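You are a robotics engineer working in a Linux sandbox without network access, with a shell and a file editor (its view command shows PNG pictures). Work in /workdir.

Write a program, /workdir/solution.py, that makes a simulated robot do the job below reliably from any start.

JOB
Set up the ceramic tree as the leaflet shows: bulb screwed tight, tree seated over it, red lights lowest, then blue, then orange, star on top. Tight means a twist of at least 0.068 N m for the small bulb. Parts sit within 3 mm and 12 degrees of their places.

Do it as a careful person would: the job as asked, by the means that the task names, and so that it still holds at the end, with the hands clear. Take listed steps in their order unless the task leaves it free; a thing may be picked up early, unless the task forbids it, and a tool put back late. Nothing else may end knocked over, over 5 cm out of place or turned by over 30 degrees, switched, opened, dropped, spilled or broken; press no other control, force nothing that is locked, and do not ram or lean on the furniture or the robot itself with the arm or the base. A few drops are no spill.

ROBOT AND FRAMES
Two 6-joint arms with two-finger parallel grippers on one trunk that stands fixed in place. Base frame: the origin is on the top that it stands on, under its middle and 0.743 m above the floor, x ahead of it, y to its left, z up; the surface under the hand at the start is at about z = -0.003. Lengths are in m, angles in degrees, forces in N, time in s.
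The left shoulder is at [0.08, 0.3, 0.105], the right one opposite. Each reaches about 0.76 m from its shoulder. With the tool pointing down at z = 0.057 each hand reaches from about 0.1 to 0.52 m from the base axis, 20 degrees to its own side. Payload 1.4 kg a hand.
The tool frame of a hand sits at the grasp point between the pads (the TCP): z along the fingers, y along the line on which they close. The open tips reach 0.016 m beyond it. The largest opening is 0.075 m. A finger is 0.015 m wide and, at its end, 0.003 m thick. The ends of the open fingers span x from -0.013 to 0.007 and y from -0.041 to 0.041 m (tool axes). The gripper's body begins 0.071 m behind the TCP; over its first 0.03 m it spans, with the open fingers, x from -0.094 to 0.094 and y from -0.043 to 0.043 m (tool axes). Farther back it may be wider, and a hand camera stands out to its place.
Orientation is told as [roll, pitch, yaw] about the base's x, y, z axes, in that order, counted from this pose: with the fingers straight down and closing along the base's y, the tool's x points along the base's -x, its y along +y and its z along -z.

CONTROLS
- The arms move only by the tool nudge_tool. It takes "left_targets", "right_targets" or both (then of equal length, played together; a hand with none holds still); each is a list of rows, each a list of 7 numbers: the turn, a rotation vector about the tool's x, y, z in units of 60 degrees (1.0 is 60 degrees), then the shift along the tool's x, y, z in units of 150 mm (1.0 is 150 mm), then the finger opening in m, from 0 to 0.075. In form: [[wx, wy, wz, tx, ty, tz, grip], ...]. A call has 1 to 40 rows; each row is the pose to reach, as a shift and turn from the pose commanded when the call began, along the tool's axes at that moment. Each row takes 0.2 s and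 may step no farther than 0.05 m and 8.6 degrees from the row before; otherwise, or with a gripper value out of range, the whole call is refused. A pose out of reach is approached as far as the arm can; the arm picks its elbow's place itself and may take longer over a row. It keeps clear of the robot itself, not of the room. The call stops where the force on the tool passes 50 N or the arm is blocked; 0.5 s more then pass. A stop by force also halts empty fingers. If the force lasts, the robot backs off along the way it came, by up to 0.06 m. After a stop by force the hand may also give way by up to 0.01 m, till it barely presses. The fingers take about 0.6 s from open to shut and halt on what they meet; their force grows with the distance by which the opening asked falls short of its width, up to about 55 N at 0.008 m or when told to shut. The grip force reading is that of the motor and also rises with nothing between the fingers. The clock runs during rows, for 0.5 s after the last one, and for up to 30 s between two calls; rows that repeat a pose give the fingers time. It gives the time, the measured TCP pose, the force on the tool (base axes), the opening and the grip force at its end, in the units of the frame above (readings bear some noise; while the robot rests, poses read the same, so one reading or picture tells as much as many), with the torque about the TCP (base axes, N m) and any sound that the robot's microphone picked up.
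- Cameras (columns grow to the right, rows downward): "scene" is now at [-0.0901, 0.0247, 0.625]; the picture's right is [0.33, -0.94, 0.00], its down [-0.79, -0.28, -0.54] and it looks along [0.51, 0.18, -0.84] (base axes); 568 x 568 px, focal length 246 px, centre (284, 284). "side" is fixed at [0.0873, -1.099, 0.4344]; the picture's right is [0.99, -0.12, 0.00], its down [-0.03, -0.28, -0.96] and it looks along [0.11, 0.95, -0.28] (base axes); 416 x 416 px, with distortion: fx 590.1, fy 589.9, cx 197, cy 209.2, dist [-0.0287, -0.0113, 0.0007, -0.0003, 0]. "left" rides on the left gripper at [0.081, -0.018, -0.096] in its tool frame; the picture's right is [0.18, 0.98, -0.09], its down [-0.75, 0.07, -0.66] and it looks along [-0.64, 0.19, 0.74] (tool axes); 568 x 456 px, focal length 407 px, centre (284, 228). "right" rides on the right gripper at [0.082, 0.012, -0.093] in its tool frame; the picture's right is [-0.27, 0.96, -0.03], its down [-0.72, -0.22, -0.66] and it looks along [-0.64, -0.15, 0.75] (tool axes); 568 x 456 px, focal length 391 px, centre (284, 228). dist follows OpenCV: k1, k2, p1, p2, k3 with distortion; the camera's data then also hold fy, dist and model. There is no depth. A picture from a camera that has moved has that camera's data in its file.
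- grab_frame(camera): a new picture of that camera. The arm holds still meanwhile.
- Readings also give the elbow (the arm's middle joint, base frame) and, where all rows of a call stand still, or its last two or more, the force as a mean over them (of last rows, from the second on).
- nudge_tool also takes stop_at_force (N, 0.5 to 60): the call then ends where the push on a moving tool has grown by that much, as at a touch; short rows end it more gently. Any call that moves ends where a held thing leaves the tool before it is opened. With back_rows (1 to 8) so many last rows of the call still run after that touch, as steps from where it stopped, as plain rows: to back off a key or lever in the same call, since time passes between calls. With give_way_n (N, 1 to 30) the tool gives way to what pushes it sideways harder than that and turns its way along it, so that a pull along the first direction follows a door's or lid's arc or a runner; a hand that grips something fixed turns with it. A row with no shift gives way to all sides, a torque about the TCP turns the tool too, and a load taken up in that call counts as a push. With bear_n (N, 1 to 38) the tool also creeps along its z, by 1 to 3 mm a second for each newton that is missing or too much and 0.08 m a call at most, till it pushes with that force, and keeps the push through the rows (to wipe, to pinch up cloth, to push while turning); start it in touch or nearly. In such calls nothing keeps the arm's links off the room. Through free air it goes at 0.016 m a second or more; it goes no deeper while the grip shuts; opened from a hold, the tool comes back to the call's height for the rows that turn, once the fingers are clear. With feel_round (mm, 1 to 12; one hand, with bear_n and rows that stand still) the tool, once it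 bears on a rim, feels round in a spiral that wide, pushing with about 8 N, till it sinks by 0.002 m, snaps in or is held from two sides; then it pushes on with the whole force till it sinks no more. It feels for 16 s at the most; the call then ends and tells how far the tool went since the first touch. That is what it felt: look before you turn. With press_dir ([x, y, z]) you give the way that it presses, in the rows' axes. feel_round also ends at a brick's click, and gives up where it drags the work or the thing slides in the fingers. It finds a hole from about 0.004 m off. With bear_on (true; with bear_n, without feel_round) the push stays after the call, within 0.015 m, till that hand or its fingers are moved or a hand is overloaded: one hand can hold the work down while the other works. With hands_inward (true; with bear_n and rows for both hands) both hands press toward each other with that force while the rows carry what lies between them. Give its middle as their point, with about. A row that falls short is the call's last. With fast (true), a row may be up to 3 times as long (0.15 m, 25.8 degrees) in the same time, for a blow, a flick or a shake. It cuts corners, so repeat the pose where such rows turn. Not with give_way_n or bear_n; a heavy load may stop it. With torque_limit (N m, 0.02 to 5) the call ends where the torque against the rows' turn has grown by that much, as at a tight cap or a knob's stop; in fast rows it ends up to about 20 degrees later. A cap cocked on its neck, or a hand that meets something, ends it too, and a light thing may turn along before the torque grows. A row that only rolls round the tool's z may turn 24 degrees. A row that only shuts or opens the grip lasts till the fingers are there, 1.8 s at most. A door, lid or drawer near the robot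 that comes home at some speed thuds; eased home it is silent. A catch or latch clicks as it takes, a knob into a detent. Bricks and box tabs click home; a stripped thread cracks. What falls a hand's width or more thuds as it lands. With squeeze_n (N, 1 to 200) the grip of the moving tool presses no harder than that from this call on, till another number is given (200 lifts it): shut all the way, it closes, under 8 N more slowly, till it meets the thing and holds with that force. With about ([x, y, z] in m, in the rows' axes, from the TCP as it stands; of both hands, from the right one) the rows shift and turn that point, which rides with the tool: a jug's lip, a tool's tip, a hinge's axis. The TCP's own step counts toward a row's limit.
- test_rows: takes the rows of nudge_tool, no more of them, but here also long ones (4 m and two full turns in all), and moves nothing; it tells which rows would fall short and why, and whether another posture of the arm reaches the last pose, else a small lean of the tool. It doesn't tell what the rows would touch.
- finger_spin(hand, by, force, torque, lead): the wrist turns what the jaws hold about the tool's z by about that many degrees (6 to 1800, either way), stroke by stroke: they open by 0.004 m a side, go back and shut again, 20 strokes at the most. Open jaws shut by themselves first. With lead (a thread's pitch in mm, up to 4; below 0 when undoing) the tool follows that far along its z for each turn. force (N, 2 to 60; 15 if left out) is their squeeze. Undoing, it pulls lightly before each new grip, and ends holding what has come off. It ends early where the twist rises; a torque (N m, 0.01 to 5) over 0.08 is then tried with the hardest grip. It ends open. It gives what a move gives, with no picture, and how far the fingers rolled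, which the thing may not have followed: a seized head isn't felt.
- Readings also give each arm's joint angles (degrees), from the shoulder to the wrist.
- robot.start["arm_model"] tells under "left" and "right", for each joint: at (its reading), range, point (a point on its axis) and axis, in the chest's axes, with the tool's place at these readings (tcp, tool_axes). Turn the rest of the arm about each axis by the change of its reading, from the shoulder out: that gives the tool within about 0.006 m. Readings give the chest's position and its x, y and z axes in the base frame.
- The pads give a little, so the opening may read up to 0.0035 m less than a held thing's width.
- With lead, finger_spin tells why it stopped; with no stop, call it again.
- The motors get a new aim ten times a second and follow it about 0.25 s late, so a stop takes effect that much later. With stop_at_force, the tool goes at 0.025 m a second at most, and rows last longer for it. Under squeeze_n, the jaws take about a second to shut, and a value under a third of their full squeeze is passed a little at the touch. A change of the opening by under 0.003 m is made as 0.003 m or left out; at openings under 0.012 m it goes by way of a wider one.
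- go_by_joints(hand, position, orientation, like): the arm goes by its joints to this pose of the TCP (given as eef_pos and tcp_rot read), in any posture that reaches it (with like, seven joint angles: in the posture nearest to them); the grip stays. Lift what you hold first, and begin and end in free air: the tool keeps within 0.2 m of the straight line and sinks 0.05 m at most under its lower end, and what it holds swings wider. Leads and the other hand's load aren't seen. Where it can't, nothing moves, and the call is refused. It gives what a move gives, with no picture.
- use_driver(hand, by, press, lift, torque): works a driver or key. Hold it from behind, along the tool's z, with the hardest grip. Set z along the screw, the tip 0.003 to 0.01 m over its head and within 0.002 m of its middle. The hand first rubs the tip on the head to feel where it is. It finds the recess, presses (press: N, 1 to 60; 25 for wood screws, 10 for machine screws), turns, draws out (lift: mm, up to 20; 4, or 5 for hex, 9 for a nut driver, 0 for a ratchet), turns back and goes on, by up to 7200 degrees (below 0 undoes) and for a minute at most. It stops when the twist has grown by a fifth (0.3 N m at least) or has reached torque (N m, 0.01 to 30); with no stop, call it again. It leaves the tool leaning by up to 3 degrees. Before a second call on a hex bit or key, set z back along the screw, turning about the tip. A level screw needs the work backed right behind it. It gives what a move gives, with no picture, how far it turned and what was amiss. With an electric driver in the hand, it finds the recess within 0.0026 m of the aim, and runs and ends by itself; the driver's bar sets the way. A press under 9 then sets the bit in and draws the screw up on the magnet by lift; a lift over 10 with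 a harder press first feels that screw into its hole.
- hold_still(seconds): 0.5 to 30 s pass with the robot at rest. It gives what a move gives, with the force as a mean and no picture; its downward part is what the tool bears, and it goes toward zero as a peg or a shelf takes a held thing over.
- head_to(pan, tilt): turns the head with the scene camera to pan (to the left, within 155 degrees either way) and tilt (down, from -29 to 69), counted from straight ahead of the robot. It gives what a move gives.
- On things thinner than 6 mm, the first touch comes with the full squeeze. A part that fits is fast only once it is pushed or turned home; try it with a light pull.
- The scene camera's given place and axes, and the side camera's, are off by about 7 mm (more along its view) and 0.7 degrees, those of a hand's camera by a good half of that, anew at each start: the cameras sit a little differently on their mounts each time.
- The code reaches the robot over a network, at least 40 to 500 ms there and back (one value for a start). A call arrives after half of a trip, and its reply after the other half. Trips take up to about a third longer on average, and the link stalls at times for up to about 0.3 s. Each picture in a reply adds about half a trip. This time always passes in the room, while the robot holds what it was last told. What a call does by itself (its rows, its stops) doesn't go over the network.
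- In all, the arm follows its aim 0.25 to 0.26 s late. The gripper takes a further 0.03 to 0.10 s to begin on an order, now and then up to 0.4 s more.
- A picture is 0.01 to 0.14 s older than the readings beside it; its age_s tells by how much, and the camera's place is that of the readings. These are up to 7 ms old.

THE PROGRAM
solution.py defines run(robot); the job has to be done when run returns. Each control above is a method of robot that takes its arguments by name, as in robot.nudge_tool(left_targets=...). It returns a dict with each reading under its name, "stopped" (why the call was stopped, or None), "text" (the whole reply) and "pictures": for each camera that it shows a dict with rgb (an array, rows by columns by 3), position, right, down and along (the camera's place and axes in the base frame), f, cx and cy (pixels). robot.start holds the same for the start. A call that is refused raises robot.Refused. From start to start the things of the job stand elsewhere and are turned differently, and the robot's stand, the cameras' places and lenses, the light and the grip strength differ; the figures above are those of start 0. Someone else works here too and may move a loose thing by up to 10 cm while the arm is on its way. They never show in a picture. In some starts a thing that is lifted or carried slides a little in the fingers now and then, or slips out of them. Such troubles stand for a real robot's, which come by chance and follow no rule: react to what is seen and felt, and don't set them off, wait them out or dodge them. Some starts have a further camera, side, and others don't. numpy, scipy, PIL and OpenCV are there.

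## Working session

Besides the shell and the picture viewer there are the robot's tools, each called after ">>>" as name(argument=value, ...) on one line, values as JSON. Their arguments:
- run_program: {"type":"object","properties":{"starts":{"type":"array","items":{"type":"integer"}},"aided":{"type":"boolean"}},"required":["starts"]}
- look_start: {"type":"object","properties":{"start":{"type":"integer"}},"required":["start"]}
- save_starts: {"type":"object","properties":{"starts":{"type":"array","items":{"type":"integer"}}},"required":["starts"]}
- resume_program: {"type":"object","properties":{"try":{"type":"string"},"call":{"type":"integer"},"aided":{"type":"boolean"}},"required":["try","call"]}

Start 0 reads:
time: 0.0
left_eef_pos: [0.3974, 0.2945, 0.1248]
left_tcp_rot: [-0.5, 0.8, 0.3]
left_force: [-0.2, -0.5, -0.4]
left_ft_torque: [-0.02, -0.01, 0.03]
left_gripper_width: 0.0751
left_gripper_force: 0.1
left_joint angles: [0.5, 25.5, 0.0, 73.6, 81.8, 89.5, 0.9]
left_elbow: [0.193, 0.299, 0.3428]
right_eef_pos: [0.3981, -0.2945, 0.1247]
right_tcp_rot: [0.7, 0.6, -0.5]
right_force: [0.0, 0.2, -0.1]
right_ft_torque: [0.03, -0.04, -0.04]
right_gripper_width: 0.0751
right_gripper_force: 0.0
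right_joint angles: [0.5, 25.4, 0.0, 73.5, 81.6, 89.3, 0.9]
right_elbow: [0.1931, -0.2989, 0.3431]
chest position: [0.0, -0.0, 0.1049]
chest axes: [[1.0, 0.0, 0.0], [0.0, 1.0, 0.0], [0.0, 0.0, 1.0]]
head pan, tilt: [19.5, 57.3]
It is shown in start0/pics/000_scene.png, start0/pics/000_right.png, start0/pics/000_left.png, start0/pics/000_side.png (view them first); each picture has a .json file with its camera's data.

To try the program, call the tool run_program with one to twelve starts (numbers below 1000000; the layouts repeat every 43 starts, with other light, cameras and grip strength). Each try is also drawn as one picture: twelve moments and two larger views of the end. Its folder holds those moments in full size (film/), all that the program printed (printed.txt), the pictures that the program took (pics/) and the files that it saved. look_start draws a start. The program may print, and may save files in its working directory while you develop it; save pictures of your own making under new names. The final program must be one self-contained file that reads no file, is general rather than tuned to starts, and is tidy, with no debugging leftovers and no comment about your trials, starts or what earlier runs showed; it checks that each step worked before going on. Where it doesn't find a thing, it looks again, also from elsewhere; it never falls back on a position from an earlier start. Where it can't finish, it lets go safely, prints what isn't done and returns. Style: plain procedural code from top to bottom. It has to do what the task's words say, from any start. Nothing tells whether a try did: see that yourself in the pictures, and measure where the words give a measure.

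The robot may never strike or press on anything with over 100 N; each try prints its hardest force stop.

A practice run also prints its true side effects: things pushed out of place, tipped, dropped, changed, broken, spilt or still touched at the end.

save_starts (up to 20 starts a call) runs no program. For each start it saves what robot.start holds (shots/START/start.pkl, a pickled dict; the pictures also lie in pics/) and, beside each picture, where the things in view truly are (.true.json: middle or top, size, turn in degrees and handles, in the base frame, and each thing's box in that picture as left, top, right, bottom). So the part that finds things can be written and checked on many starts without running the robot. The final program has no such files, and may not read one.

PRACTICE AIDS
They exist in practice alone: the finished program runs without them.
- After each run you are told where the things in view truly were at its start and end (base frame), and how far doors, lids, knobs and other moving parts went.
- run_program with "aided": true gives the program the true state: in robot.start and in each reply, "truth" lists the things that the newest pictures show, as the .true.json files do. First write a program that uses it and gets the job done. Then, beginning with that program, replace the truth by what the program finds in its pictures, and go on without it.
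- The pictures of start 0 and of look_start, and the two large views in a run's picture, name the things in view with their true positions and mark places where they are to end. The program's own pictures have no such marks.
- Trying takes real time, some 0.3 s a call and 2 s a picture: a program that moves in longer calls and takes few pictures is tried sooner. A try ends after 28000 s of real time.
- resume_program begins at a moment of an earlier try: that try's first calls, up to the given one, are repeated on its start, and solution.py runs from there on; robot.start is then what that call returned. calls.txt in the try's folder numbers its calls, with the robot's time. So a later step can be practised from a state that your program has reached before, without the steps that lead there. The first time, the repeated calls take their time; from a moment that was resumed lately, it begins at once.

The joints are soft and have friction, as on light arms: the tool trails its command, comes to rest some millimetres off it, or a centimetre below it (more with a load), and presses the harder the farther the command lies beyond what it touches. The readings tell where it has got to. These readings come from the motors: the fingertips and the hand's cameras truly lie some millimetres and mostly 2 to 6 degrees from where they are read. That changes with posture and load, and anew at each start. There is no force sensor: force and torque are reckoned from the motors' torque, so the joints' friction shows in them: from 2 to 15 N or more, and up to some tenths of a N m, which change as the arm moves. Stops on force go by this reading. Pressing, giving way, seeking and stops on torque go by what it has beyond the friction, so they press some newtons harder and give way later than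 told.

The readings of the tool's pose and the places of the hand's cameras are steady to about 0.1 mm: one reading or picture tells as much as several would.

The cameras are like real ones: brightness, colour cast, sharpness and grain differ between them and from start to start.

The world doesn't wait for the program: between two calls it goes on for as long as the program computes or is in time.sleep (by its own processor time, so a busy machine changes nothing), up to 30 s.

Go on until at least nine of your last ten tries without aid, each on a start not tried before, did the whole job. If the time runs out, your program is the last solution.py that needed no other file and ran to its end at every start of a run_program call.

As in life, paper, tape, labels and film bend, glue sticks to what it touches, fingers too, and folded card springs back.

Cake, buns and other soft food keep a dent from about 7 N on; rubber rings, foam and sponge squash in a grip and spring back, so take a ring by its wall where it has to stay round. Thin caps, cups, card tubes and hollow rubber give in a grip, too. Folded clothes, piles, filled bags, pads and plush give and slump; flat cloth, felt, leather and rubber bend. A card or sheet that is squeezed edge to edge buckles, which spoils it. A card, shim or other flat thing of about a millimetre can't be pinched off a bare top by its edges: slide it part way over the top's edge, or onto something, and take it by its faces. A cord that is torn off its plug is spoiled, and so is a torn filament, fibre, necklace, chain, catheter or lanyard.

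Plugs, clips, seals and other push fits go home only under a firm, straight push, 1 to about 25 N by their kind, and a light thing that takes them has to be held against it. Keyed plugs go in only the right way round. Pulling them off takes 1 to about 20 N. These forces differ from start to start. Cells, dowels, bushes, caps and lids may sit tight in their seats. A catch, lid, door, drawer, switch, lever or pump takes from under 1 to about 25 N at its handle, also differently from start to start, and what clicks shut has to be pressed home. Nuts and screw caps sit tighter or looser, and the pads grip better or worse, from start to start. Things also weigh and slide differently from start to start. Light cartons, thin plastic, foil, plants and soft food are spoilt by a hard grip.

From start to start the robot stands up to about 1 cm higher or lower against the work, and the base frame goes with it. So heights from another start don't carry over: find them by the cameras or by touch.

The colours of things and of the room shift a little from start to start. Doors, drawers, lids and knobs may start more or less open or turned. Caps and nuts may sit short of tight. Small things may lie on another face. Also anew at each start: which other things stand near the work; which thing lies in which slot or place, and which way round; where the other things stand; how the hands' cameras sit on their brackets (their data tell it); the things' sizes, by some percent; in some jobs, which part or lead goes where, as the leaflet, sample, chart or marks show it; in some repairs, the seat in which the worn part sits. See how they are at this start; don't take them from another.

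```bash
cd /workdir && ls -laR . | head -50 && cat start0/pics/*.json; nproc; python3 -V
```

```text
.:
total 16
drwxr-xr-x  4 agent agent 4096 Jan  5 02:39 .
drwxr-xr-x 22 root  root  4096 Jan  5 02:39 ..
drwxr-xr-x  2 agent agent 4096 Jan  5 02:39 pics
drwxr-xr-x  3 agent agent 4096 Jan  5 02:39 start0

./pics:
total 8
drwxr-xr-x 2 agent agent 4096 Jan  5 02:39 .
drwxr-xr-x 4 agent agent 4096 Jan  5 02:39 ..

./start0:
total 12
drwxr-xr-x 3 agent agent 4096 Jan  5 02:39 .
drwxr-xr-x 4 agent agent 4096 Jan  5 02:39 ..
drwxr-xr-x 2 agent agent 4096 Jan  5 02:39 pics

./start0/pics:
total 1340
drwxr-xr-x 2 agent agent   4096 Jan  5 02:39 .
drwxr-xr-x 3 agent agent   4096 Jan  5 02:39 ..
-rw-r--r-- 1 agent agent    198 Jan  1  1970 000_left.json
-rw-r--r-- 1 agent agent 292999 Jan  1  1970 000_left.png
-rw-r--r-- 1 agent agent    197 Jan  1  1970 000_right.json
-rw-r--r-- 1 agent agent 307890 Jan  1  1970 000_right.png
-rw-r--r-- 1 agent agent    195 Jan  1  1970 000_scene.json
-rw-r--r-- 1 agent agent 486438 Jan  1  1970 000_scene.png
-rw-r--r-- 1 agent agent    273 Jan  1  1970 000_side.json
-rw-r--r-- 1 agent agent 253229 Jan  1  1970 000_side.png
{"position": [0.3159, 0.2774, 0.2228], "right": [-0.1826, 0.9792, 0.0884], "down": [0.7556, 0.0823, 0.6499], "along": [0.6291, 0.1855, -0.7549], "f": 407.1, "cx": 284.0, "cy": 228.0, "age_s": 0.084}{"position": [0.3168, -0.2817, 0.2201], "right": [0.2779, 0.9598, 0.04], "down": [0.7236, -0.2366, 0.6485], "along": [0.6319, -0.1513, -0.7602], "f": 390.9, "cx": 284.0, "cy": 228.0, "age_s": 0.09}{"position": [-0.0901, 0.0247, 0.625], "right": [0.3332, -0.9428, 0.0], "down": [-0.793, -0.2803, -0.5409], "along": [0.51, 0.1802, -0.8411], "f": 246.4, "cx": 284.0, "cy": 284.0, "age_s": 0.107}{"position": [0.0873, -1.099, 0.4344], "right":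 [0.993, -0.118, 0.0], "down": [-0.0327, -0.275, -0.9609], "along": [0.1134, 0.9542, -0.277], "f": 590.1, "cx": 197.0, "cy": 209.2, "fy": 589.9, "dist": [-0.0287, -0.0113, 0.0007, -0.0003, 0], "model": "radial", "age_s": 0.09}2
Python 3.13.15
```

View /workdir/start0/pics/000_scene.png

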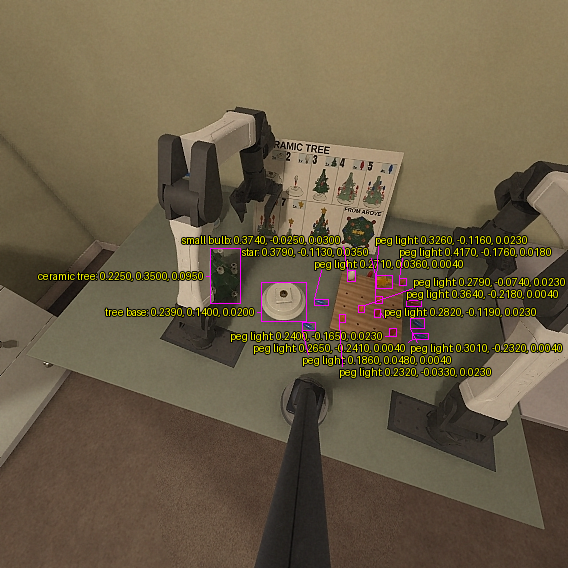

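View /workdir/start0/pics/000_right.png

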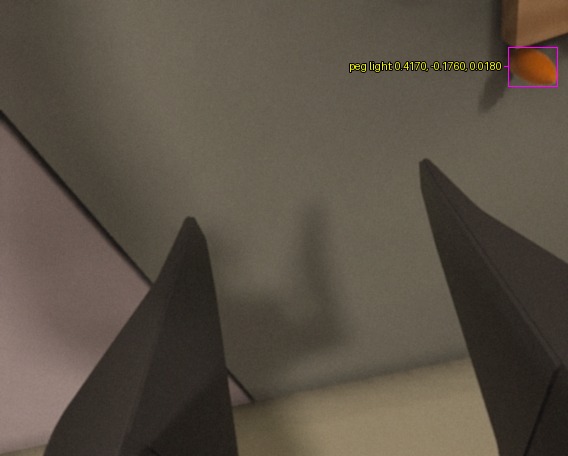

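View /workdir/start0/pics/000_left.png

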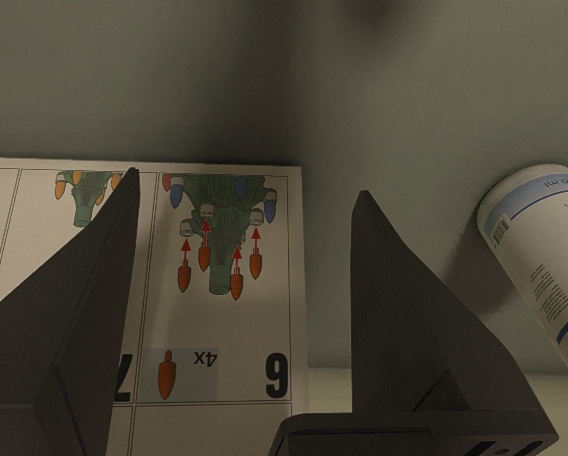

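View /workdir/start0/pics/000_side.png

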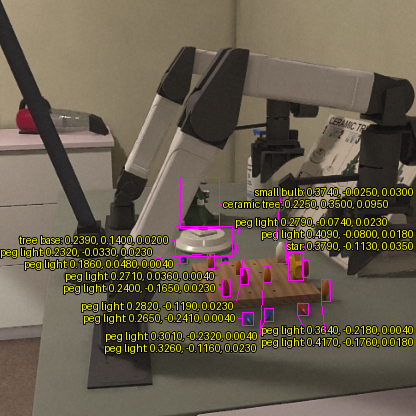

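>>> save_starts(starts=[0,1,2,3,4,5,6,7,8,9,10,11,12,13,14,15,16,17,18,19])

```text
shots/0: start.pkl, pics/000_scene.true.json, pics/000_right.true.json, pics/000_left.true.json, pics/000_side.true.json
shots/1: start.pkl, pics/000_scene.true.json, pics/000_right.true.json, pics/000_left.true.json, pics/000_side.true.json
shots/2: start.pkl, pics/000_scene.true.json, pics/000_right.true.json, pics/000_left.true.json, pics/000_side.true.json
shots/3: start.pkl, pics/000_scene.true.json, pics/000_right.true.json, pics/000_left.true.json, pics/000_side.true.json
shots/4: start.pkl, pics/000_scene.true.json, pics/000_right.true.json, pics/000_left.true.json, pics/000_side.true.json
shots/5: start.pkl, pics/000_scene.true.json, pics/000_right.true.json, pics/000_left.true.json, pics/000_side.true.json
shots/6: start.pkl, pics/000_scene.true.json, pics/000_right.true.json, pics/000_left.true.json, pics/000_side.true.json
shots/7: start.pkl, pics/000_scene.true.json, pics/000_right.true.json, pics/000_left.true.json, pics/000_side.true.json
shots/8: start.pkl, pics/000_scene.true.json, pics/000_right.true.json, pics/000_left.true.json, pics/000_side.true.json
shots/9: start.pkl, pics/000_scene.true.json, pics/000_right.true.json, pics/000_left.true.json, pics/000_side.true.json
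shots/10: start.pkl, pics/000_scene.true.json, pics/000_right.true.json, pics/000_left.true.json, pics/000_side.true.json
shots/11: start.pkl, pics/000_scene.true.json, pics/000_right.true.json, pics/000_left.true.json, pics/000_side.true.json
shots/12: start.pkl, pics/000_scene.true.json, pics/000_right.true.json, pics/000_left.true.json, pics/000_side.true.json
shots/13: start.pkl, pics/000_scene.true.json, pics/000_right.true.json, pics/000_left.true.json, pics/000_side.true.json
shots/14: start.pkl, pics/000_scene.true.json, pics/000_right.true.json, pics/000_left.true.json, pics/000_side.true.json
shots/15: start.pkl, pics/000_scene.true.json, pics/000_right.true.json, pics/000_left.true.json, pics/000_side.true.json
shots/16: start.pkl, pics/000_scene.true.json, pics/000_right.true.json, pics/000_left.true.json, pics/000_side.true.json
shots/17: start.pkl, pics/000_scene.true.json, pics/000_right.true.json, pics/000_left.true.json, pics/000_side.true.json
shots/18: start.pkl, pics/000_scene.true.json, pics/000_right.true.json, pics/000_left.true.json, pics/000_side.true.json
shots/19: start.pkl, pics/000_scene.true.json, pics/000_right.true.json, pics/000_left.true.json, pics/000_side.true.json
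```

```bash
cd /workdir && ls shots shots/0 shots/0/pics; cat shots/0/pics/*scene.true.json; python3 -c "
import pickle
d=pickle.load(open('shots/0/start.pkl','rb'))
for k,v in d.items():
    if k!='pictures': print(k,':',v)
"; pip list 2>/dev/null; free -g
```

```text
shots:
0
1
10
11
12
13
14
15
16
17
18
19
2
3
4
5
6
7
8
9

shots/0:
pics
start.pkl

shots/0/pics:
000_left.json
000_left.png
000_left.true.json
000_right.json
000_right.png
000_right.true.json
000_scene.json
000_scene.png
000_scene.true.json
000_side.json
000_side.png
000_side.true.json
{"time_s": 0.0, "things": [{"name": "tree base", "centre": [0.239, 0.14, 0.02], "size": [0.129, 0.129, 0.045], "yaw": -154.0, "tilt": 0, "foot_top_z": [-0.003, 0.042], "box": [261, 282, 306, 321]}, {"name": "ceramic tree", "centre": [0.225, 0.35, 0.095], "size": [0.137, 0.137, 0.196], "yaw": 28.0, "tilt": 0, "foot_top_z": [-0.003, 0.193], "box": [210, 248, 240, 303]}, {"name": "peg light", "centre": [0.24, -0.165, 0.023], "size": [0.014, 0.014, 0.041], "yaw": -95.0, "tilt": 0, "foot_top_z": [0.002, 0.043], "box": [389, 328, 396, 336]}, {"name": "peg light", "centre": [0.282, -0.119, 0.023], "size": [0.014, 0.014, 0.041], "yaw": 138.0, "tilt": 0, "foot_top_z": [0.002, 0.043], "box": [374, 309, 380, 317]}, {"name": "peg light", "centre": [0.409, -0.08, 0.018], "size": [0.014, 0.014, 0.041], "yaw": -46.0, "tilt": 0, "foot_top_z": [-0.003, 0.038]}, {"name": "peg light", "centre": [0.364, -0.218, 0.004], "size": [0.014, 0.014, 0.041], "yaw": -178.0, "tilt": 90, "foot_top_z": [-0.004, 0.012], "box": [406, 300, 421, 306]}, {"name": "peg light", "centre": [0.301, -0.232, 0.004], "size": [0.014, 0.014, 0.041], "yaw": 156.0, "tilt": 90, "foot_top_z": [-0.005, 0.013], "box": [410, 318, 424, 328]}, {"name": "peg light", "centre": [0.271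, 0.036, 0.004], "size": [0.014, 0.014, 0.041], "yaw": -178.0, "tilt": 90, "foot_top_z": [-0.004, 0.012], "box": [314, 299, 328, 305]}, {"name": "peg light", "centre": [0.265, -0.241, 0.004], "size": [0.014, 0.014, 0.041], "yaw": 1.0, "tilt": 90, "foot_top_z": [-0.004, 0.012], "box": [412, 333, 428, 339]}, {"name": "peg light", "centre": [0.186, 0.048, 0.004], "size": [0.014, 0.014, 0.041], "yaw": 169.0, "tilt": 90, "foot_top_z": [-0.004, 0.012], "box": [302, 322, 315, 330]}, {"name": "peg light", "centre": [0.232, -0.033, 0.023], "size": [0.014, 0.014, 0.041], "yaw": -171.0, "tilt": 0, "foot_top_z": [0.002, 0.043], "box": [339, 314, 345, 322]}, {"name": "peg light", "centre": [0.279, -0.074, 0.023], "size": [0.014, 0.014, 0.041], "yaw": -20.0, "tilt": 0, "foot_top_z": [0.002, 0.043], "box": [358, 305, 364, 312]}, {"name": "peg light", "centre": [0.417, -0.176, 0.018], "size": [0.014, 0.014, 0.041], "yaw": 147.0, "tilt": 0, "foot_top_z": [-0.003, 0.038], "box": [399, 278, 406, 285]}, {"name": "peg light", "centre": [0.326, -0.116, 0.023], "size": [0.014, 0.014, 0.041], "yaw": 163.0, "tilt": 0, "foot_top_z": [0.002, 0.043], "box": [375, 296, 382, 303]}, {"name": "star", "centre": [0.379, -0.113, 0.035], "size": [0.048, 0.013, 0.065], "yaw": 98.0, "tilt": 0, "foot_top_z": [0.002, 0.068], "box": [375, 275, 392, 288]}, {"name": "small bulb", "centre": [0.374, -0.025, 0.03], "size": [0.023, 0.023, 0.057], "yaw": 132.0, "tilt": 0, "foot_top_z": [0.001, 0.058], "box": [347, 270, 355, 281]}]}stopped : None
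text : time: 0.0
left_eef_pos: [0.3974, 0.2945, 0.1248]
left_tcp_rot: [-0.5, 0.8, 0.3]
left_force: [-0.2, -0.5, -0.4]
left_ft_torque: [-0.02, -0.01, 0.03]
left_gripper_width: 0.0751
left_gripper_force: 0.1
left_joint angles: [0.5, 25.5, 0.0, 73.6, 81.8, 89.5, 0.9]
left_elbow: [0.193, 0.299, 0.3428]
right_eef_pos: [0.3981, -0.2945, 0.1247]
right_tcp_rot: [0.7, 0.6, -0.5]
right_force: [0.0, 0.2, -0.1]
right_ft_torque: [0.03, -0.04, -0.04]
right_gripper_width: 0.0751
right_gripper_force: 0.0
right_joint angles: [0.5, 25.4, 0.0, 73.5, 81.6, 89.3, 0.9]
right_elbow: [0.1931, -0.2989, 0.3431]
chest position: [0.0, -0.0, 0.1049]
chest axes: [[1.0, 0.0, 0.0], [0.0, 1.0, 0.0], [0.0, 0.0, 1.0]]
head pan, tilt: [19.5, 57.3]
time : 0.0
left_eef_pos : [0.3974, 0.2945, 0.1248]
left_tcp_rot : [-0.5, 0.8, 0.3]
left_force : [-0.2, -0.5, -0.4]
left_ft_torque : [-0.02, -0.01, 0.03]
left_gripper_width : 0.0751
left_gripper_force : 0.1
left_joint angles : [0.5, 25.5, 0.0, 73.6, 81.8, 89.5, 0.9]
left_elbow : [0.193, 0.299, 0.3428]
right_eef_pos : [0.3981, -0.2945, 0.1247]
right_tcp_rot : [0.7, 0.6, -0.5]
right_force : [0.0, 0.2, -0.1]
right_ft_torque : [0.03, -0.04, -0.04]
right_gripper_width : 0.0751
right_gripper_force : 0.0
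right_joint angles : [0.5, 25.4, 0.0, 73.5, 81.6, 89.3, 0.9]
right_elbow : [0.1931, -0.2989, 0.3431]
chest position : [0.0, -0.0, 0.1049]
chest axes : [[1.0, 0.0, 0.0], [0.0, 1.0, 0.0], [0.0, 0.0, 1.0]]
head pan, tilt : [19.5, 57.3]
arm_model : {'left': {'at': [0.54, 25.45, 0.0, 73.56, 81.83, 89.49, 0.89], 'range': [[-148.0, 173.0], [-88.0, 118.0], [0.0, 0.0], [2.0, 175.0], [-88.0, 88.0], [2.0, 178.0], [-118.0, 118.0]], 'point': [[0.06, 0.3, -0.0409], [0.08, 0.2998, 0.0], [0.08, 0.2998, 0.0], [0.1934, 0.2987, 0.2384], [0.4448, 0.2963, 0.2593], [0.4832, 0.296, 0.1847], [0.4432, 0.296, 0.15]], 'axis': [[0.0, 0.0, -1.0], [0.0095, 1.0, 0.0], [0.0, 0.0, 0.0], [0.0095, 1.0, 0.0], [0.0095, 1.0, 0.0], [0.9999, -0.0095, -0.0146], [0.0147, 0.0088, 0.9999]], 'slides': [False, False, False, False, False, False, False], 'tcp': [0.3973, 0.2946, 0.0197], 'tool_axes': [[-0.9999, -0.0061, 0.0147], [-0.0062, 0.9999, -0.0087], [-0.0147, -0.0088, -0.9999]]}, 'right': {'at': [0.45, 25.41, 0.0, 73.54, 81.64, 89.28, 0.93], 'range': [[-148.0, 173.0], [-88.0, 118.0], [0.0, 0.0], [2.0, 175.0], [-88.0, 88.0], [2.0, 178.0], [-118.0, 118.0]], 'point': [[0.06, -0.3, -0.0409], [0.08, -0.2998, 0.0], [0.08, -0.2998, 0.0], [0.1933, -0.2989, 0.2385], [0.4446, -0.2969, 0.2596], [0.4834, -0.2967, 0.1852], [0.4435, -0.2965, 0.1503]], 'axis': [[0.0, 0.0, 1.0], [-0.0079, 1.0, 0.0], [0.0, 0.0, 0.0], [-0.0079, 1.0, 0.0], [-0.0079, 1.0, 0.0], [-0.9999, -0.0079, 0.0103], [-0.0104, 0.0125, -0.9999]], 'slides': [False, False, False, False, False, False, False], 'tcp': [0.3981, -0.2945, 0.0198], 'tool_axes': [[-0.9999, 0.0083, 0.0105], [0.0084, 0.9999, 0.0124], [-0.0104, 0.0125, -0.9999]]}}
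               total        used        free      shared  buff/cache   available
Mem:               3           0           3           0           0           3
Swap:              0           0           0
```

```bash
cd /workdir && python3 -c "
import numpy, scipy, cv2, PIL
print(numpy.__version__, scipy.__version__, cv2.__version__, PIL.__version__)
import pkgutil
print([m.name for m in pkgutil.iter_modules() if 'site-packages' in str(m.module_finder)])
"; which gcc g++ cc clang; lscpu | head -30
mkdir -p view
cat > mont.py <<'E'
import sys, cv2, numpy as np
def mont(ims, cols):
    h=max(i.shape[0] for i in ims); w=max(i.shape[1] for i in ims)
    rows=(len(ims)+cols-1)//cols
    o=np.zeros((rows*h,cols*w,3),np.uint8)
    for k,i in enumerate(ims):
        r,c=divmod(k,cols); o[r*h:r*h+i.shape[0],c*w:c*w+i.shape[1]]=i
    return o
if __name__=='__main__':
    out=sys.argv[1]; cols=int(sys.argv[2]); sc=float(sys.argv[3])
    ims=[]
    for f in sys.argv[4:]:
        i=cv2.imread(f); i=cv2.resize(i,None,fx=sc,fy=sc,interpolation=cv2.INTER_CUBIC if sc>1 else cv2.INTER_AREA)
        cv2.putText(i,f[-30:],(3,12),0,0.4,(0,255,255),1); ims.append(i)
    cv2.imwrite(out,mont(ims,cols))
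E
python3 -c "
import cv2
from mont import mont
ims=[]
for s in range(12):
    i=cv2.imread(f'shots/{s}/pics/000_scene.png')[100:420,110:510]
    i=cv2.resize(i,None,fx=1.5,fy=1.5,interpolation=cv2.INTER_CUBIC); cv2.putText(i,str(s),(5,20),0,0.7,(0,255,255),2)
    ims.append(i)
cv2.imwrite('view/a.png',mont(ims,3))
"
```

```text
2.3.5 1.16.1 4.12.0 12.3.0
['OpenGL', 'PIL', 'absl', 'etils', 'fsspec', 'glfw', 'importlib_resources', 'mujoco', 'numpy', 'scipy', 'typing_extensions', 'zipp']which: no gcc in (/usr/local/sbin:/usr/local/bin:/usr/sbin:/usr/bin:/sbin:/bin)
which: no g++ in (/usr/local/sbin:/usr/local/bin:/usr/sbin:/usr/bin:/sbin:/bin)
which: no cc in (/usr/local/sbin:/usr/local/bin:/usr/sbin:/usr/bin:/sbin:/bin)
which: no clang in (/usr/local/sbin:/usr/local/bin:/usr/sbin:/usr/bin:/sbin:/bin)
bash: lscpu: command not found
```

View /workdir/view/a.png

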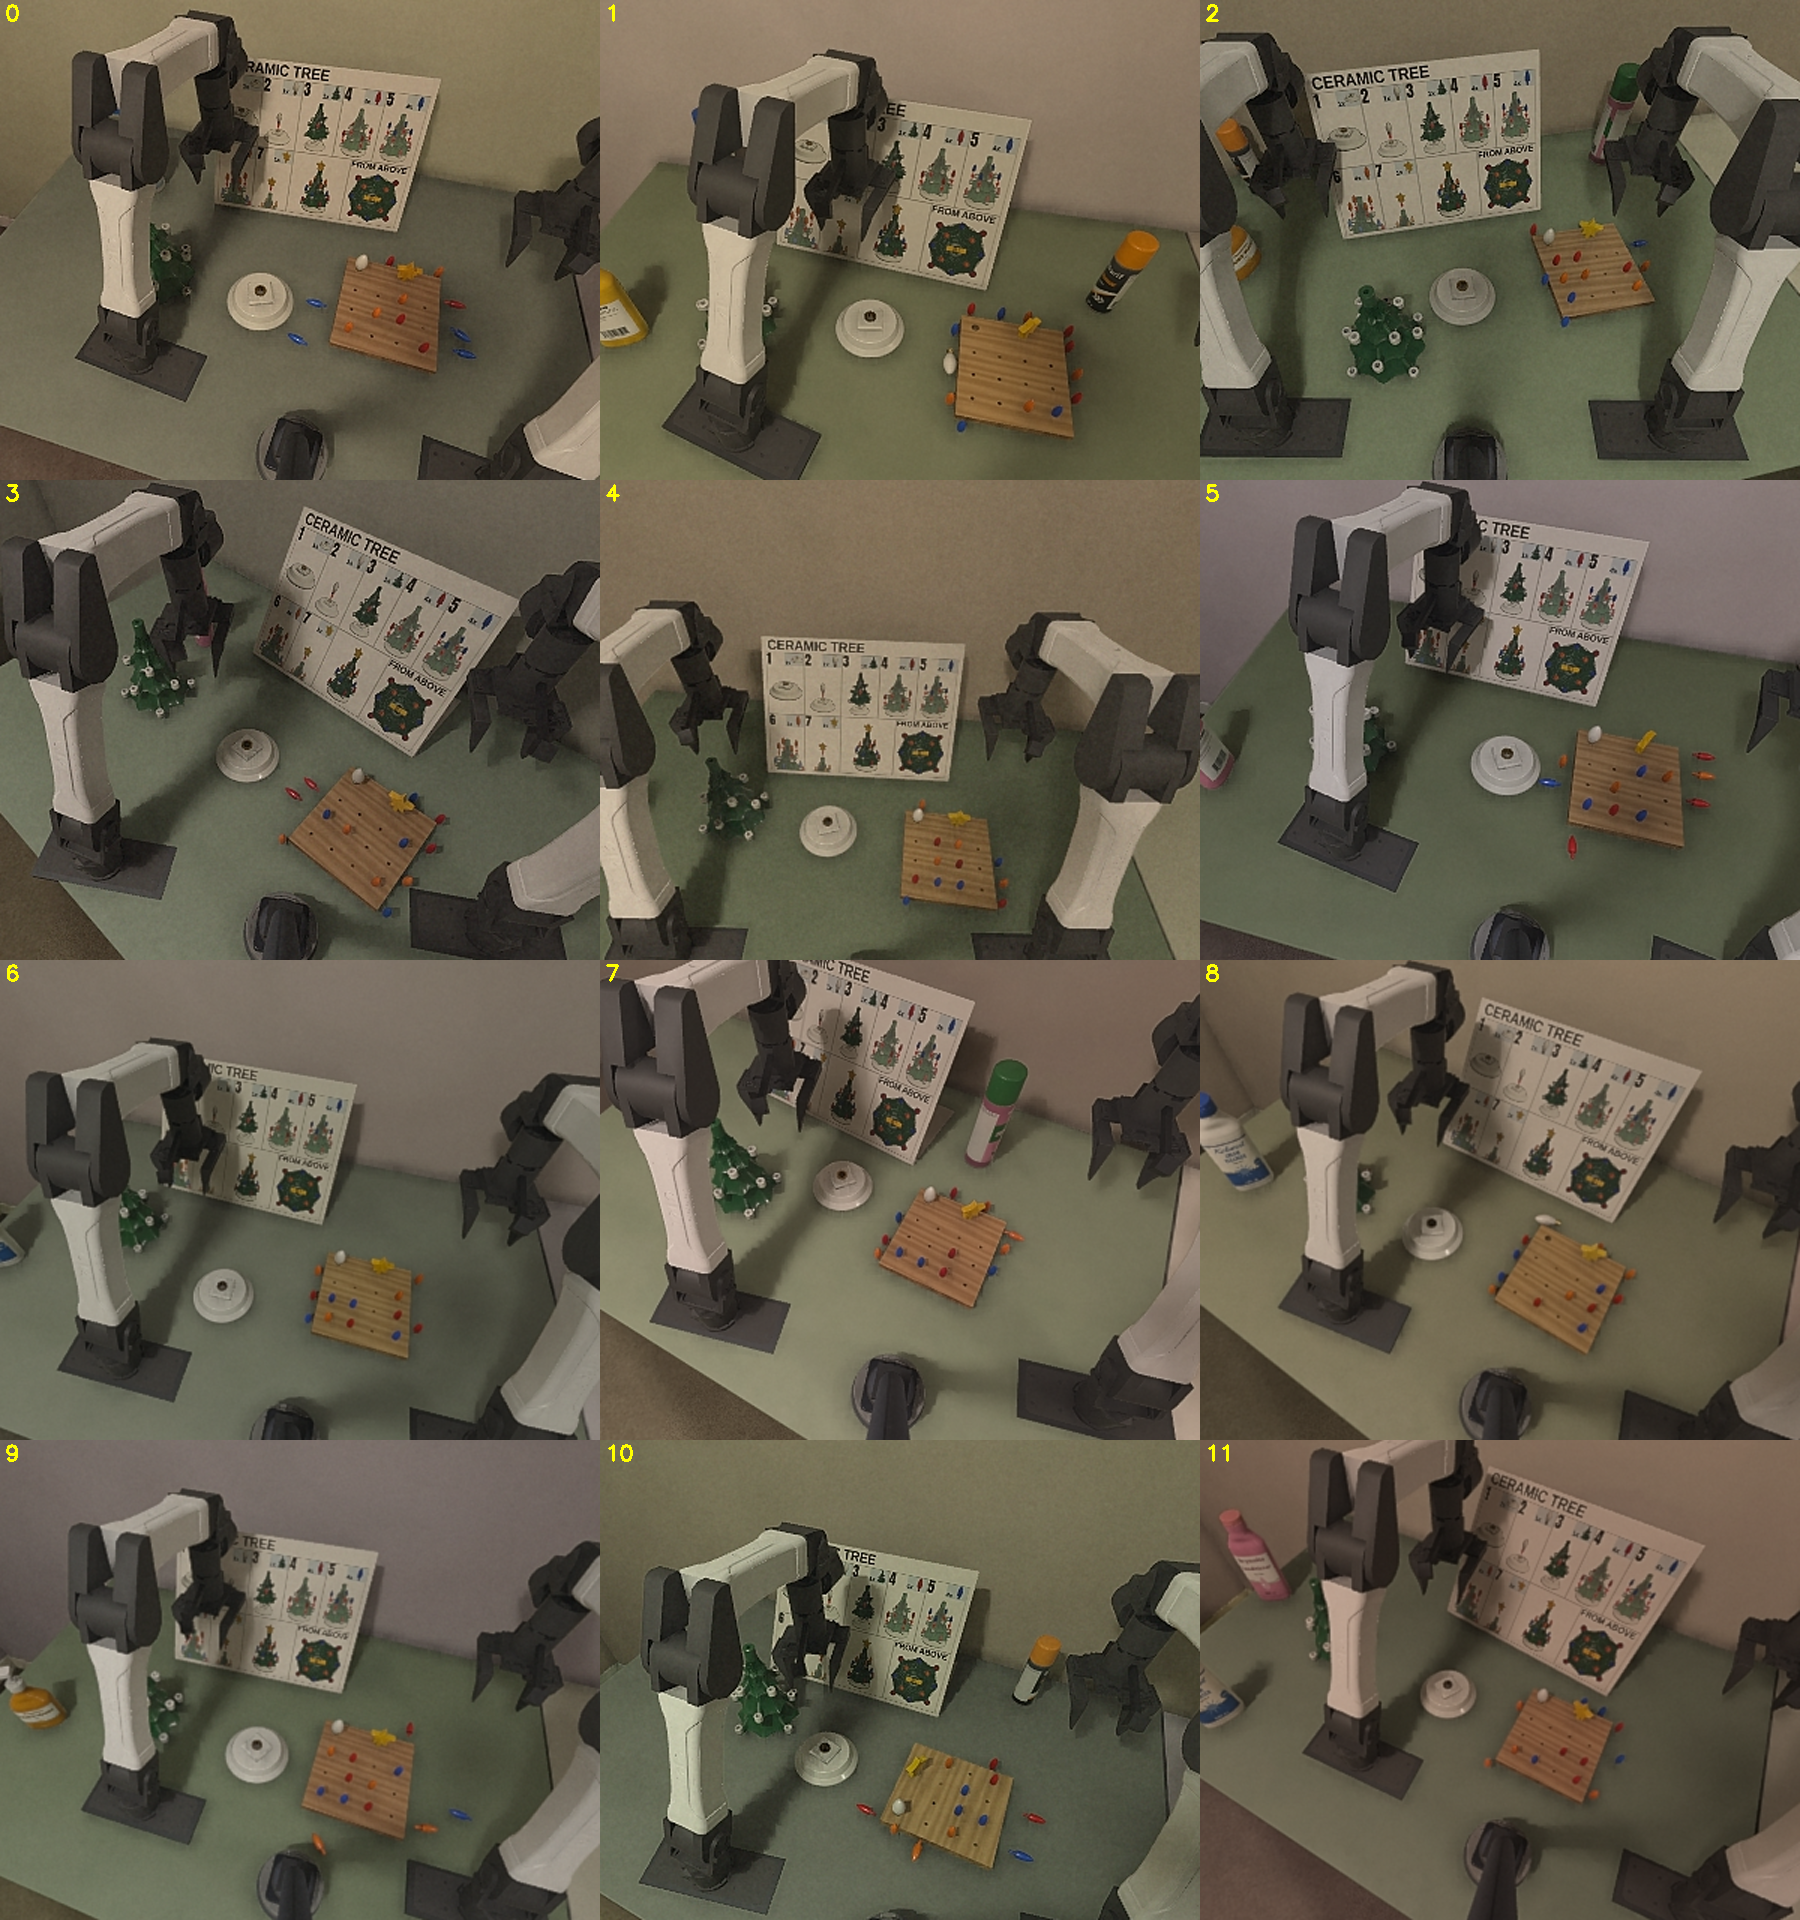

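>>> save_starts(starts=[20,21,22,23,24,25,26,27,28,29])

```text
shots/20: start.pkl, pics/000_scene.true.json, pics/000_right.true.json, pics/000_left.true.json, pics/000_side.true.json
shots/21: start.pkl, pics/000_scene.true.json, pics/000_right.true.json, pics/000_left.true.json, pics/000_side.true.json
start 22: the simulator could not run this start; take another
shots/23: start.pkl, pics/000_scene.true.json, pics/000_right.true.json, pics/000_left.true.json, pics/000_side.true.json
shots/24: start.pkl, pics/000_scene.true.json, pics/000_right.true.json, pics/000_left.true.json, pics/000_side.true.json
shots/25: start.pkl, pics/000_scene.true.json, pics/000_right.true.json, pics/000_left.true.json, pics/000_side.true.json
shots/26: start.pkl, pics/000_scene.true.json, pics/000_right.true.json, pics/000_left.true.json, pics/000_side.true.json
shots/27: start.pkl, pics/000_scene.true.json, pics/000_right.true.json, pics/000_left.true.json, pics/000_side.true.json
shots/28: start.pkl, pics/000_scene.true.json, pics/000_right.true.json, pics/000_left.true.json, pics/000_side.true.json
shots/29: start.pkl, pics/000_scene.true.json, pics/000_right.true.json, pics/000_left.true.json, pics/000_side.true.json
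```

```bash
cd /workdir && cat > stats.py <<'E'
import json,glob,pickle,numpy as np
for s in range(30):
    things={}
    fs=glob.glob(f'shots/{s}/pics/*.true.json')
    for f in fs:
        for t in json.load(open(f))['things']:
            things[(t['name'],tuple(t['centre']))]=t
    d=pickle.load(open(f'shots/{s}/start.pkl','rb'))
    T=list(things.values())
    g=lambda n:[t for t in T if t['name']==n]
    o=f"{s:2d} "
    for n in ['tree base','ceramic tree','small bulb','star']:
        for t in g(n): o+=f"{n[-4:]} {t['centre'][0]:.3f},{t['centre'][1]:.3f} z{t['foot_top_z'][0]:.3f} h{t['size'][2]} y{t['yaw']:.0f} t{t['tilt']}|"
    P=g('peg light')
    o+=f" pegs {len(P)} ly {sum(p['tilt']>20 for p in P)} {P[0]['size'][2]}"
    o+=' '+str([t['name'] for t in T if t['name'] not in ['tree base','ceramic tree','small bulb','star','peg light']])
    print(o)
    print('     ',{k:(v['rgb'].shape[:2],v['f']) for k,v in d['pictures'].items()}, d['pictures']['scene']['position'], d['left_eef_pos'], d['chest position'][2], 'pegx',min(p['centre'][0] for p in P),max(p['centre'][0] for p in P),'y',min(p['centre'][1] for p in P),max(p['centre'][1] for p in P))
E
python3 stats.py
```

```text
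 0 base 0.239,0.140 z-0.003 h0.045 y-154 t0|tree 0.225,0.350 z-0.003 h0.196 y28 t0|bulb 0.374,-0.025 z0.001 h0.057 y132 t0|star 0.379,-0.113 z0.002 h0.065 y98 t0| pegs 12 ly 5 0.041 []
      {'scene': ((568, 568), 246.4), 'right': ((456, 568), 390.9), 'left': ((456, 568), 407.1), 'side': ((416, 416), 590.1)} [-0.0901  0.0247  0.625 ] [0.3974, 0.2945, 0.1248] 0.1049 pegx 0.186 0.417 y -0.241 0.048
 1 base 0.301,0.197 z-0.008 h0.041 y24 t0|tree 0.214,0.405 z-0.008 h0.179 y19 t0|bulb 0.292,0.052 z-0.015 h0.052 y-29 t80|star 0.386,-0.048 z-0.003 h0.06 y146 t0| pegs 12 ly 0 0.037 []
      {'scene': ((568, 568), 292.6), 'right': ((456, 568), 379.0), 'left': ((456, 568), 391.4), 'side': ((416, 416), 504.2)} [-0.0853  0.0338  0.6345] [0.3969, 0.2941, 0.114] 0.105 pegx 0.191 0.423 y -0.141 0.062
 2 base 0.291,0.012 z-0.004 h0.043 y98 t0|tree 0.191,0.140 z-0.004 h0.184 y90 t0|bulb 0.408,-0.156 z-0.001 h0.053 y-73 t0|star 0.425,-0.238 z0.000 h0.061 y-106 t0| pegs 12 ly 1 0.039 []
      {'scene': ((568, 568), 262.4), 'right': ((456, 568), 373.0), 'left': ((456, 568), 350.9), 'side': ((416, 416), 445.8)} [-8.480e-02  6.000e-04  6.262e-01] [0.3969, 0.2947, 0.114] 0.1049 pegx 0.231 0.438 y -0.343 -0.131
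 3 base 0.299,0.109 z-0.001 h0.042 y-125 t0|tree 0.428,0.326 z-0.001 h0.181 y156 t0|bulb 0.271,-0.095 z0.002 h0.053 y34 t0|star 0.229,-0.165 z0.003 h0.06 y59 t0| pegs 12 ly 2 0.038 []
      {'scene': ((568, 568), 263.9), 'right': ((456, 568), 387.4), 'left': ((456, 568), 439.2), 'side': ((416, 416), 448.5)} [-0.0867  0.0126  0.6238] [0.387, 0.2201, 0.1279] 0.1049 pegx 0.054 0.257 y -0.237 0.019
 4 base 0.290,0.067 z-0.004 h0.041 y16 t0|tree 0.325,0.265 z-0.004 h0.177 y172 t0|bulb 0.312,-0.115 z0.000 h0.051 y83 t0|star 0.302,-0.194 z0.001 h0.059 y-97 t0| pegs 12 ly 0 0.037 []
      {'scene': ((568, 568), 232.7), 'right': ((456, 568), 415.9), 'left': ((456, 568), 377.7), 'side': ((416, 416), 398.3)} [-7.610e-02  4.000e-04  6.372e-01] [0.3972, 0.2941, 0.1281] 0.105 pegx 0.145 0.348 y -0.26 -0.081
 5 base 0.298,0.104 z-0.002 h0.045 y35 t0|tree 0.230,0.386 z-0.002 h0.195 y-27 t0|bulb 0.401,-0.032 z0.002 h0.057 y-129 t0|star 0.413,-0.119 z0.003 h0.065 y-23 t0| pegs 12 ly 5 0.041 []
      {'scene': ((568, 568), 265.9), 'right': ((456, 568), 429.6), 'left': ((456, 568), 434.3), 'side': ((416, 416), 478.6)} [-0.0906  0.0273  0.6254] [0.3965, 0.2945, 0.1145] 0.105 pegx 0.187 0.452 y -0.238 0.018
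 6 base 0.224,0.168 z-0.001 h0.042 y-180 t0|tree 0.340,0.416 z-0.001 h0.181 y77 t0|bulb 0.347,-0.045 z0.003 h0.053 y-24 t0|star 0.343,-0.126 z0.004 h0.06 y87 t0| pegs 12 ly 0 0.038 []
      {'scene': ((568, 568), 231.3), 'right': ((456, 568), 353.9), 'left': ((456, 568), 394.4), 'side': ((416, 416), 584.2)} [-0.0825  0.0193  0.6317] [0.3972, 0.2944, 0.1142] 0.105 pegx 0.207 0.343 y -0.205 -0.003
 7 base 0.361,0.168 z-0.002 h0.042 y125 t0|tree 0.308,0.360 z-0.002 h0.182 y-103 t0|bulb 0.357,-0.004 z0.002 h0.053 y152 t0|star 0.337,-0.084 z0.003 h0.061 y-62 t0| pegs 9 ly 1 0.038 ['tree leaflet', 'air freshener can', 'peg board']
      {'scene': ((568, 568), 253.3), 'right': ((456, 568), 414.2), 'left': ((456, 568), 402.7), 'side': ((416, 416), 555.9)} [-0.0913  0.0168  0.6215] [0.397, 0.2946, 0.1145] 0.105 pegx 0.209 0.384 y -0.17 0.065
 8 base 0.259,0.216 z-0.009 h0.043 y-63 t0|tree 0.280,0.430 z-0.009 h0.186 y27 t0|bulb 0.371,0.007 z-0.016 h0.054 y-33 t80|star 0.308,-0.085 z-0.004 h0.062 y-87 t0| pegs 12 ly 0 0.039 []
      {'scene': ((568, 568), 245.6), 'right': ((456, 568), 380.9), 'left': ((456, 568), 423.0), 'side': ((416, 416), 383.0)} [-0.0912  0.027   0.6248] [0.3969, 0.294, 0.1146] 0.105 pegx 0.167 0.337 y -0.163 0.065
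 9 base 0.224,0.124 z-0.008 h0.046 y-30 t0|tree 0.247,0.382 z-0.008 h0.198 y7 t0|bulb 0.316,-0.024 z-0.004 h0.058 y-154 t0|star 0.311,-0.113 z-0.003 h0.066 y-94 t0| pegs 12 ly 4 0.042 []
      {'scene': ((568, 568), 226.6), 'right': ((456, 568), 372.0), 'left': ((456, 568), 384.7), 'side': ((416, 416), 441.0)} [-0.0872  0.0205  0.6266] [0.3969, 0.2945, 0.114] 0.105 pegx 0.083 0.375 y -0.278 -0.017
10 base 0.306,0.176 z-0.002 h0.044 y66 t0|tree 0.394,0.333 z-0.002 h0.191 y-78 t0|bulb 0.217,0.019 z0.002 h0.056 y61 t0|star 0.301,0.000 z0.003 h0.064 y144 t0| pegs 12 ly 4 0.04 []
      {'scene': ((568, 568), 250.2), 'right': ((456, 568), 378.3), 'left': ((456, 568), 382.1), 'side': ((416, 416), 442.3)} [-0.0802  0.0174  0.6341] [0.3878, 0.2191, 0.1246] 0.105 pegx 0.16 0.352 y -0.219 0.076
11 base 0.254,0.212 z-0.005 h0.041 y-33 t0|tree 0.276,0.494 z-0.005 h0.178 y-160 t0|bulb 0.313,0.030 z-0.001 h0.052 y-138 t0|star 0.307,-0.050 z0.000 h0.059 y-118 t0| pegs 11 ly 0 0.037 ['tree leaflet']
      {'scene': ((568, 568), 230.8), 'right': ((456, 568), 379.5), 'left': ((456, 568), 411.6), 'side': ((416, 416), 536.4)} [-0.0969  0.0287  0.6201] [0.3978, 0.2939, 0.1231] 0.105 pegx 0.164 0.342 y -0.144 0.064
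12 base 0.358,0.168 z-0.008 h0.043 y-91 t0|tree 0.377,0.382 z-0.008 h0.186 y48 t0|bulb 0.417,0.021 z-0.015 h0.054 y-63 t102|star 0.367,-0.091 z-0.003 h0.062 y76 t0| pegs 11 ly 3 0.039 ['peg board']
      {'scene': ((568, 568), 221.9), 'right': ((456, 568), 379.1), 'left': ((456, 568), 363.0), 'side': ((416, 416), 561.4)} [-0.0845  0.0264  0.6318] [0.3973, 0.2941, 0.1146] 0.1051 pegx 0.207 0.391 y -0.204 0.058
13 base 0.368,0.068 z-0.007 h0.042 y-175 t0|tree 0.278,0.275 z-0.007 h0.182 y92 t0|bulb 0.399,-0.070 z-0.014 h0.053 y132 t80|star 0.354,-0.147 z-0.002 h0.061 y-90 t0| pegs 12 ly 0 0.038 []
      {'scene': ((568, 568), 222.9), 'right': ((456, 568), 395.1), 'left': ((456, 568), 371.6), 'side': ((416, 416), 463.8)} [-0.0788  0.0241  0.6384] [0.3971, 0.2941, 0.1334] 0.105 pegx 0.197 0.377 y -0.226 -0.01
14 base 0.288,0.150 z-0.001 h0.045 y-164 t0|tree 0.303,0.419 z-0.001 h0.193 y-123 t0|bulb 0.344,-0.007 z0.003 h0.056 y-105 t0|star 0.346,-0.094 z0.004 h0.064 y87 t0| pegs 12 ly 6 0.04 []
      {'scene': ((568, 568), 222.4), 'right': ((456, 568), 349.7), 'left': ((456, 568), 386.1), 'side': ((416, 416), 486.1)} [-0.0898  0.0223  0.6244] [0.3973, 0.2937, 0.1172] 0.1049 pegx 0.205 0.41 y -0.214 0.048
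15 base 0.323,0.182 z-0.001 h0.042 y-35 t0|tree 0.522,0.378 z-0.001 h0.18 y-97 t0|bulb 0.346,-0.003 z-0.009 h0.052 y-12 t80|star 0.245,-0.067 z0.004 h0.06 y-58 t0| pegs 12 ly 0 0.038 []
      {'scene': ((568, 568), 289.7), 'right': ((456, 568), 351.0), 'left': ((456, 568), 389.9), 'side': ((416, 416), 484.0)} [-0.0848  0.0144  0.6276] [0.3978, 0.2943, 0.1163] 0.105 pegx 0.111 0.288 y -0.092 0.126
16 base 0.284,0.246 z-0.008 h0.043 y136 t0|tree 0.205,0.495 z-0.008 h0.187 y-97 t0|bulb 0.369,0.099 z-0.004 h0.054 y33 t0|star 0.384,0.016 z-0.003 h0.062 y-39 t0| pegs 12 ly 0 0.039 []
      {'scene': ((568, 568), 218.9), 'right': ((456, 568), 419.7), 'left': ((456, 568), 396.0), 'side': ((416, 416), 550.4)} [-0.0856  0.0391  0.6375] [0.3973, 0.2948, 0.115] 0.1051 pegx 0.208 0.415 y -0.072 0.133
17 base 0.333,0.203 z-0.003 h0.043 y-59 t0|tree 0.557,0.305 z-0.003 h0.186 y-86 t0|bulb 0.301,-0.029 z0.001 h0.054 y-63 t0|star 0.238,-0.085 z0.002 h0.062 y169 t0| pegs 12 ly 2 0.039 []
      {'scene': ((568, 568), 225.5), 'right': ((456, 568), 365.3), 'left': ((456, 568), 357.0), 'side': ((416, 416), 546.1)} [-0.0751  0.0058  0.6389] [0.3969, 0.2938, 0.1148] 0.105 pegx 0.136 0.327 y -0.153 0.142
18 base 0.255,0.207 z-0.003 h0.041 y15 t0|tree 0.284,0.387 z-0.003 h0.176 y-93 t0|bulb 0.371,-0.010 z0.001 h0.051 y-97 t0|star 0.370,-0.089 z0.002 h0.059 y-145 t0| pegs 10 ly 0 0.037 ['tree leaflet', 'peg board']
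      {'scene': ((568, 568), 221.5), 'right': ((456, 568), 423.7), 'left': ((456, 568), 419.0), 'side': ((416, 416), 590.1)} [-0.0987  0.0273  0.6182] [0.3974, 0.2944, 0.1137] 0.105 pegx 0.201 0.408 y -0.169 0.027
19 base 0.252,0.127 z-0.003 h0.044 y-42 t0|tree 0.252,0.366 z-0.003 h0.189 y128 t0|bulb 0.335,-0.065 z0.001 h0.055 y-96 t0|star 0.331,-0.150 z0.002 h0.063 y12 t0| pegs 12 ly 2 0.04 []
      {'scene': ((568, 568), 292.6), 'right': ((456, 568), 378.0), 'left': ((456, 568), 417.8), 'side': ((416, 416), 425.5)} [-0.0899  0.0193  0.6234] [0.3966, 0.2943, 0.1143] 0.1049 pegx 0.185 0.364 y -0.273 0.014
20 base 0.229,0.173 z-0.010 h0.044 y42 t0|tree 0.265,0.396 z-0.010 h0.19 y38 t0|bulb 0.392,-0.034 z-0.006 h0.055 y-17 t0|star 0.409,-0.118 z-0.005 h0.063 y102 t0| pegs 12 ly 6 0.04 []
      {'scene': ((568, 568), 240.5), 'right': ((456, 568), 397.8), 'left': ((456, 568), 403.6), 'side': ((416, 416), 366.5)} [-0.0827  0.0243  0.6332] [0.3963, 0.2946, 0.1069] 0.105 pegx 0.175 0.485 y -0.256 0.026
21 base 0.265,0.322 z-0.010 h0.042 y-166 t0|tree 0.146,0.487 z-0.010 h0.182 y71 t0|bulb 0.391,0.155 z-0.017 h0.053 y-32 t80|star 0.374,0.066 z-0.005 h0.061 y90 t0| pegs 12 ly 1 0.038 []
      {'scene': ((568, 568), 250.2), 'right': ((456, 568), 425.8), 'left': ((456, 568), 423.7), 'side': ((416, 416), 567.0)} [-0.0897  0.0545  0.6358] [0.3973, 0.2947, 0.1136] 0.1049 pegx 0.194 0.41 y -0.023 0.203Traceback (most recent call last):
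  File "/workdir/stats.py", line 8, in <module>
    d=pickle.load(open(f'shots/{s}/start.pkl','rb'))
                  ~~~~^^^^^^^^^^^^^^^^^^^^^^^^^^^^^
FileNotFoundError: [Errno 2] No such file or directory: 'shots/22/start.pkl'
```

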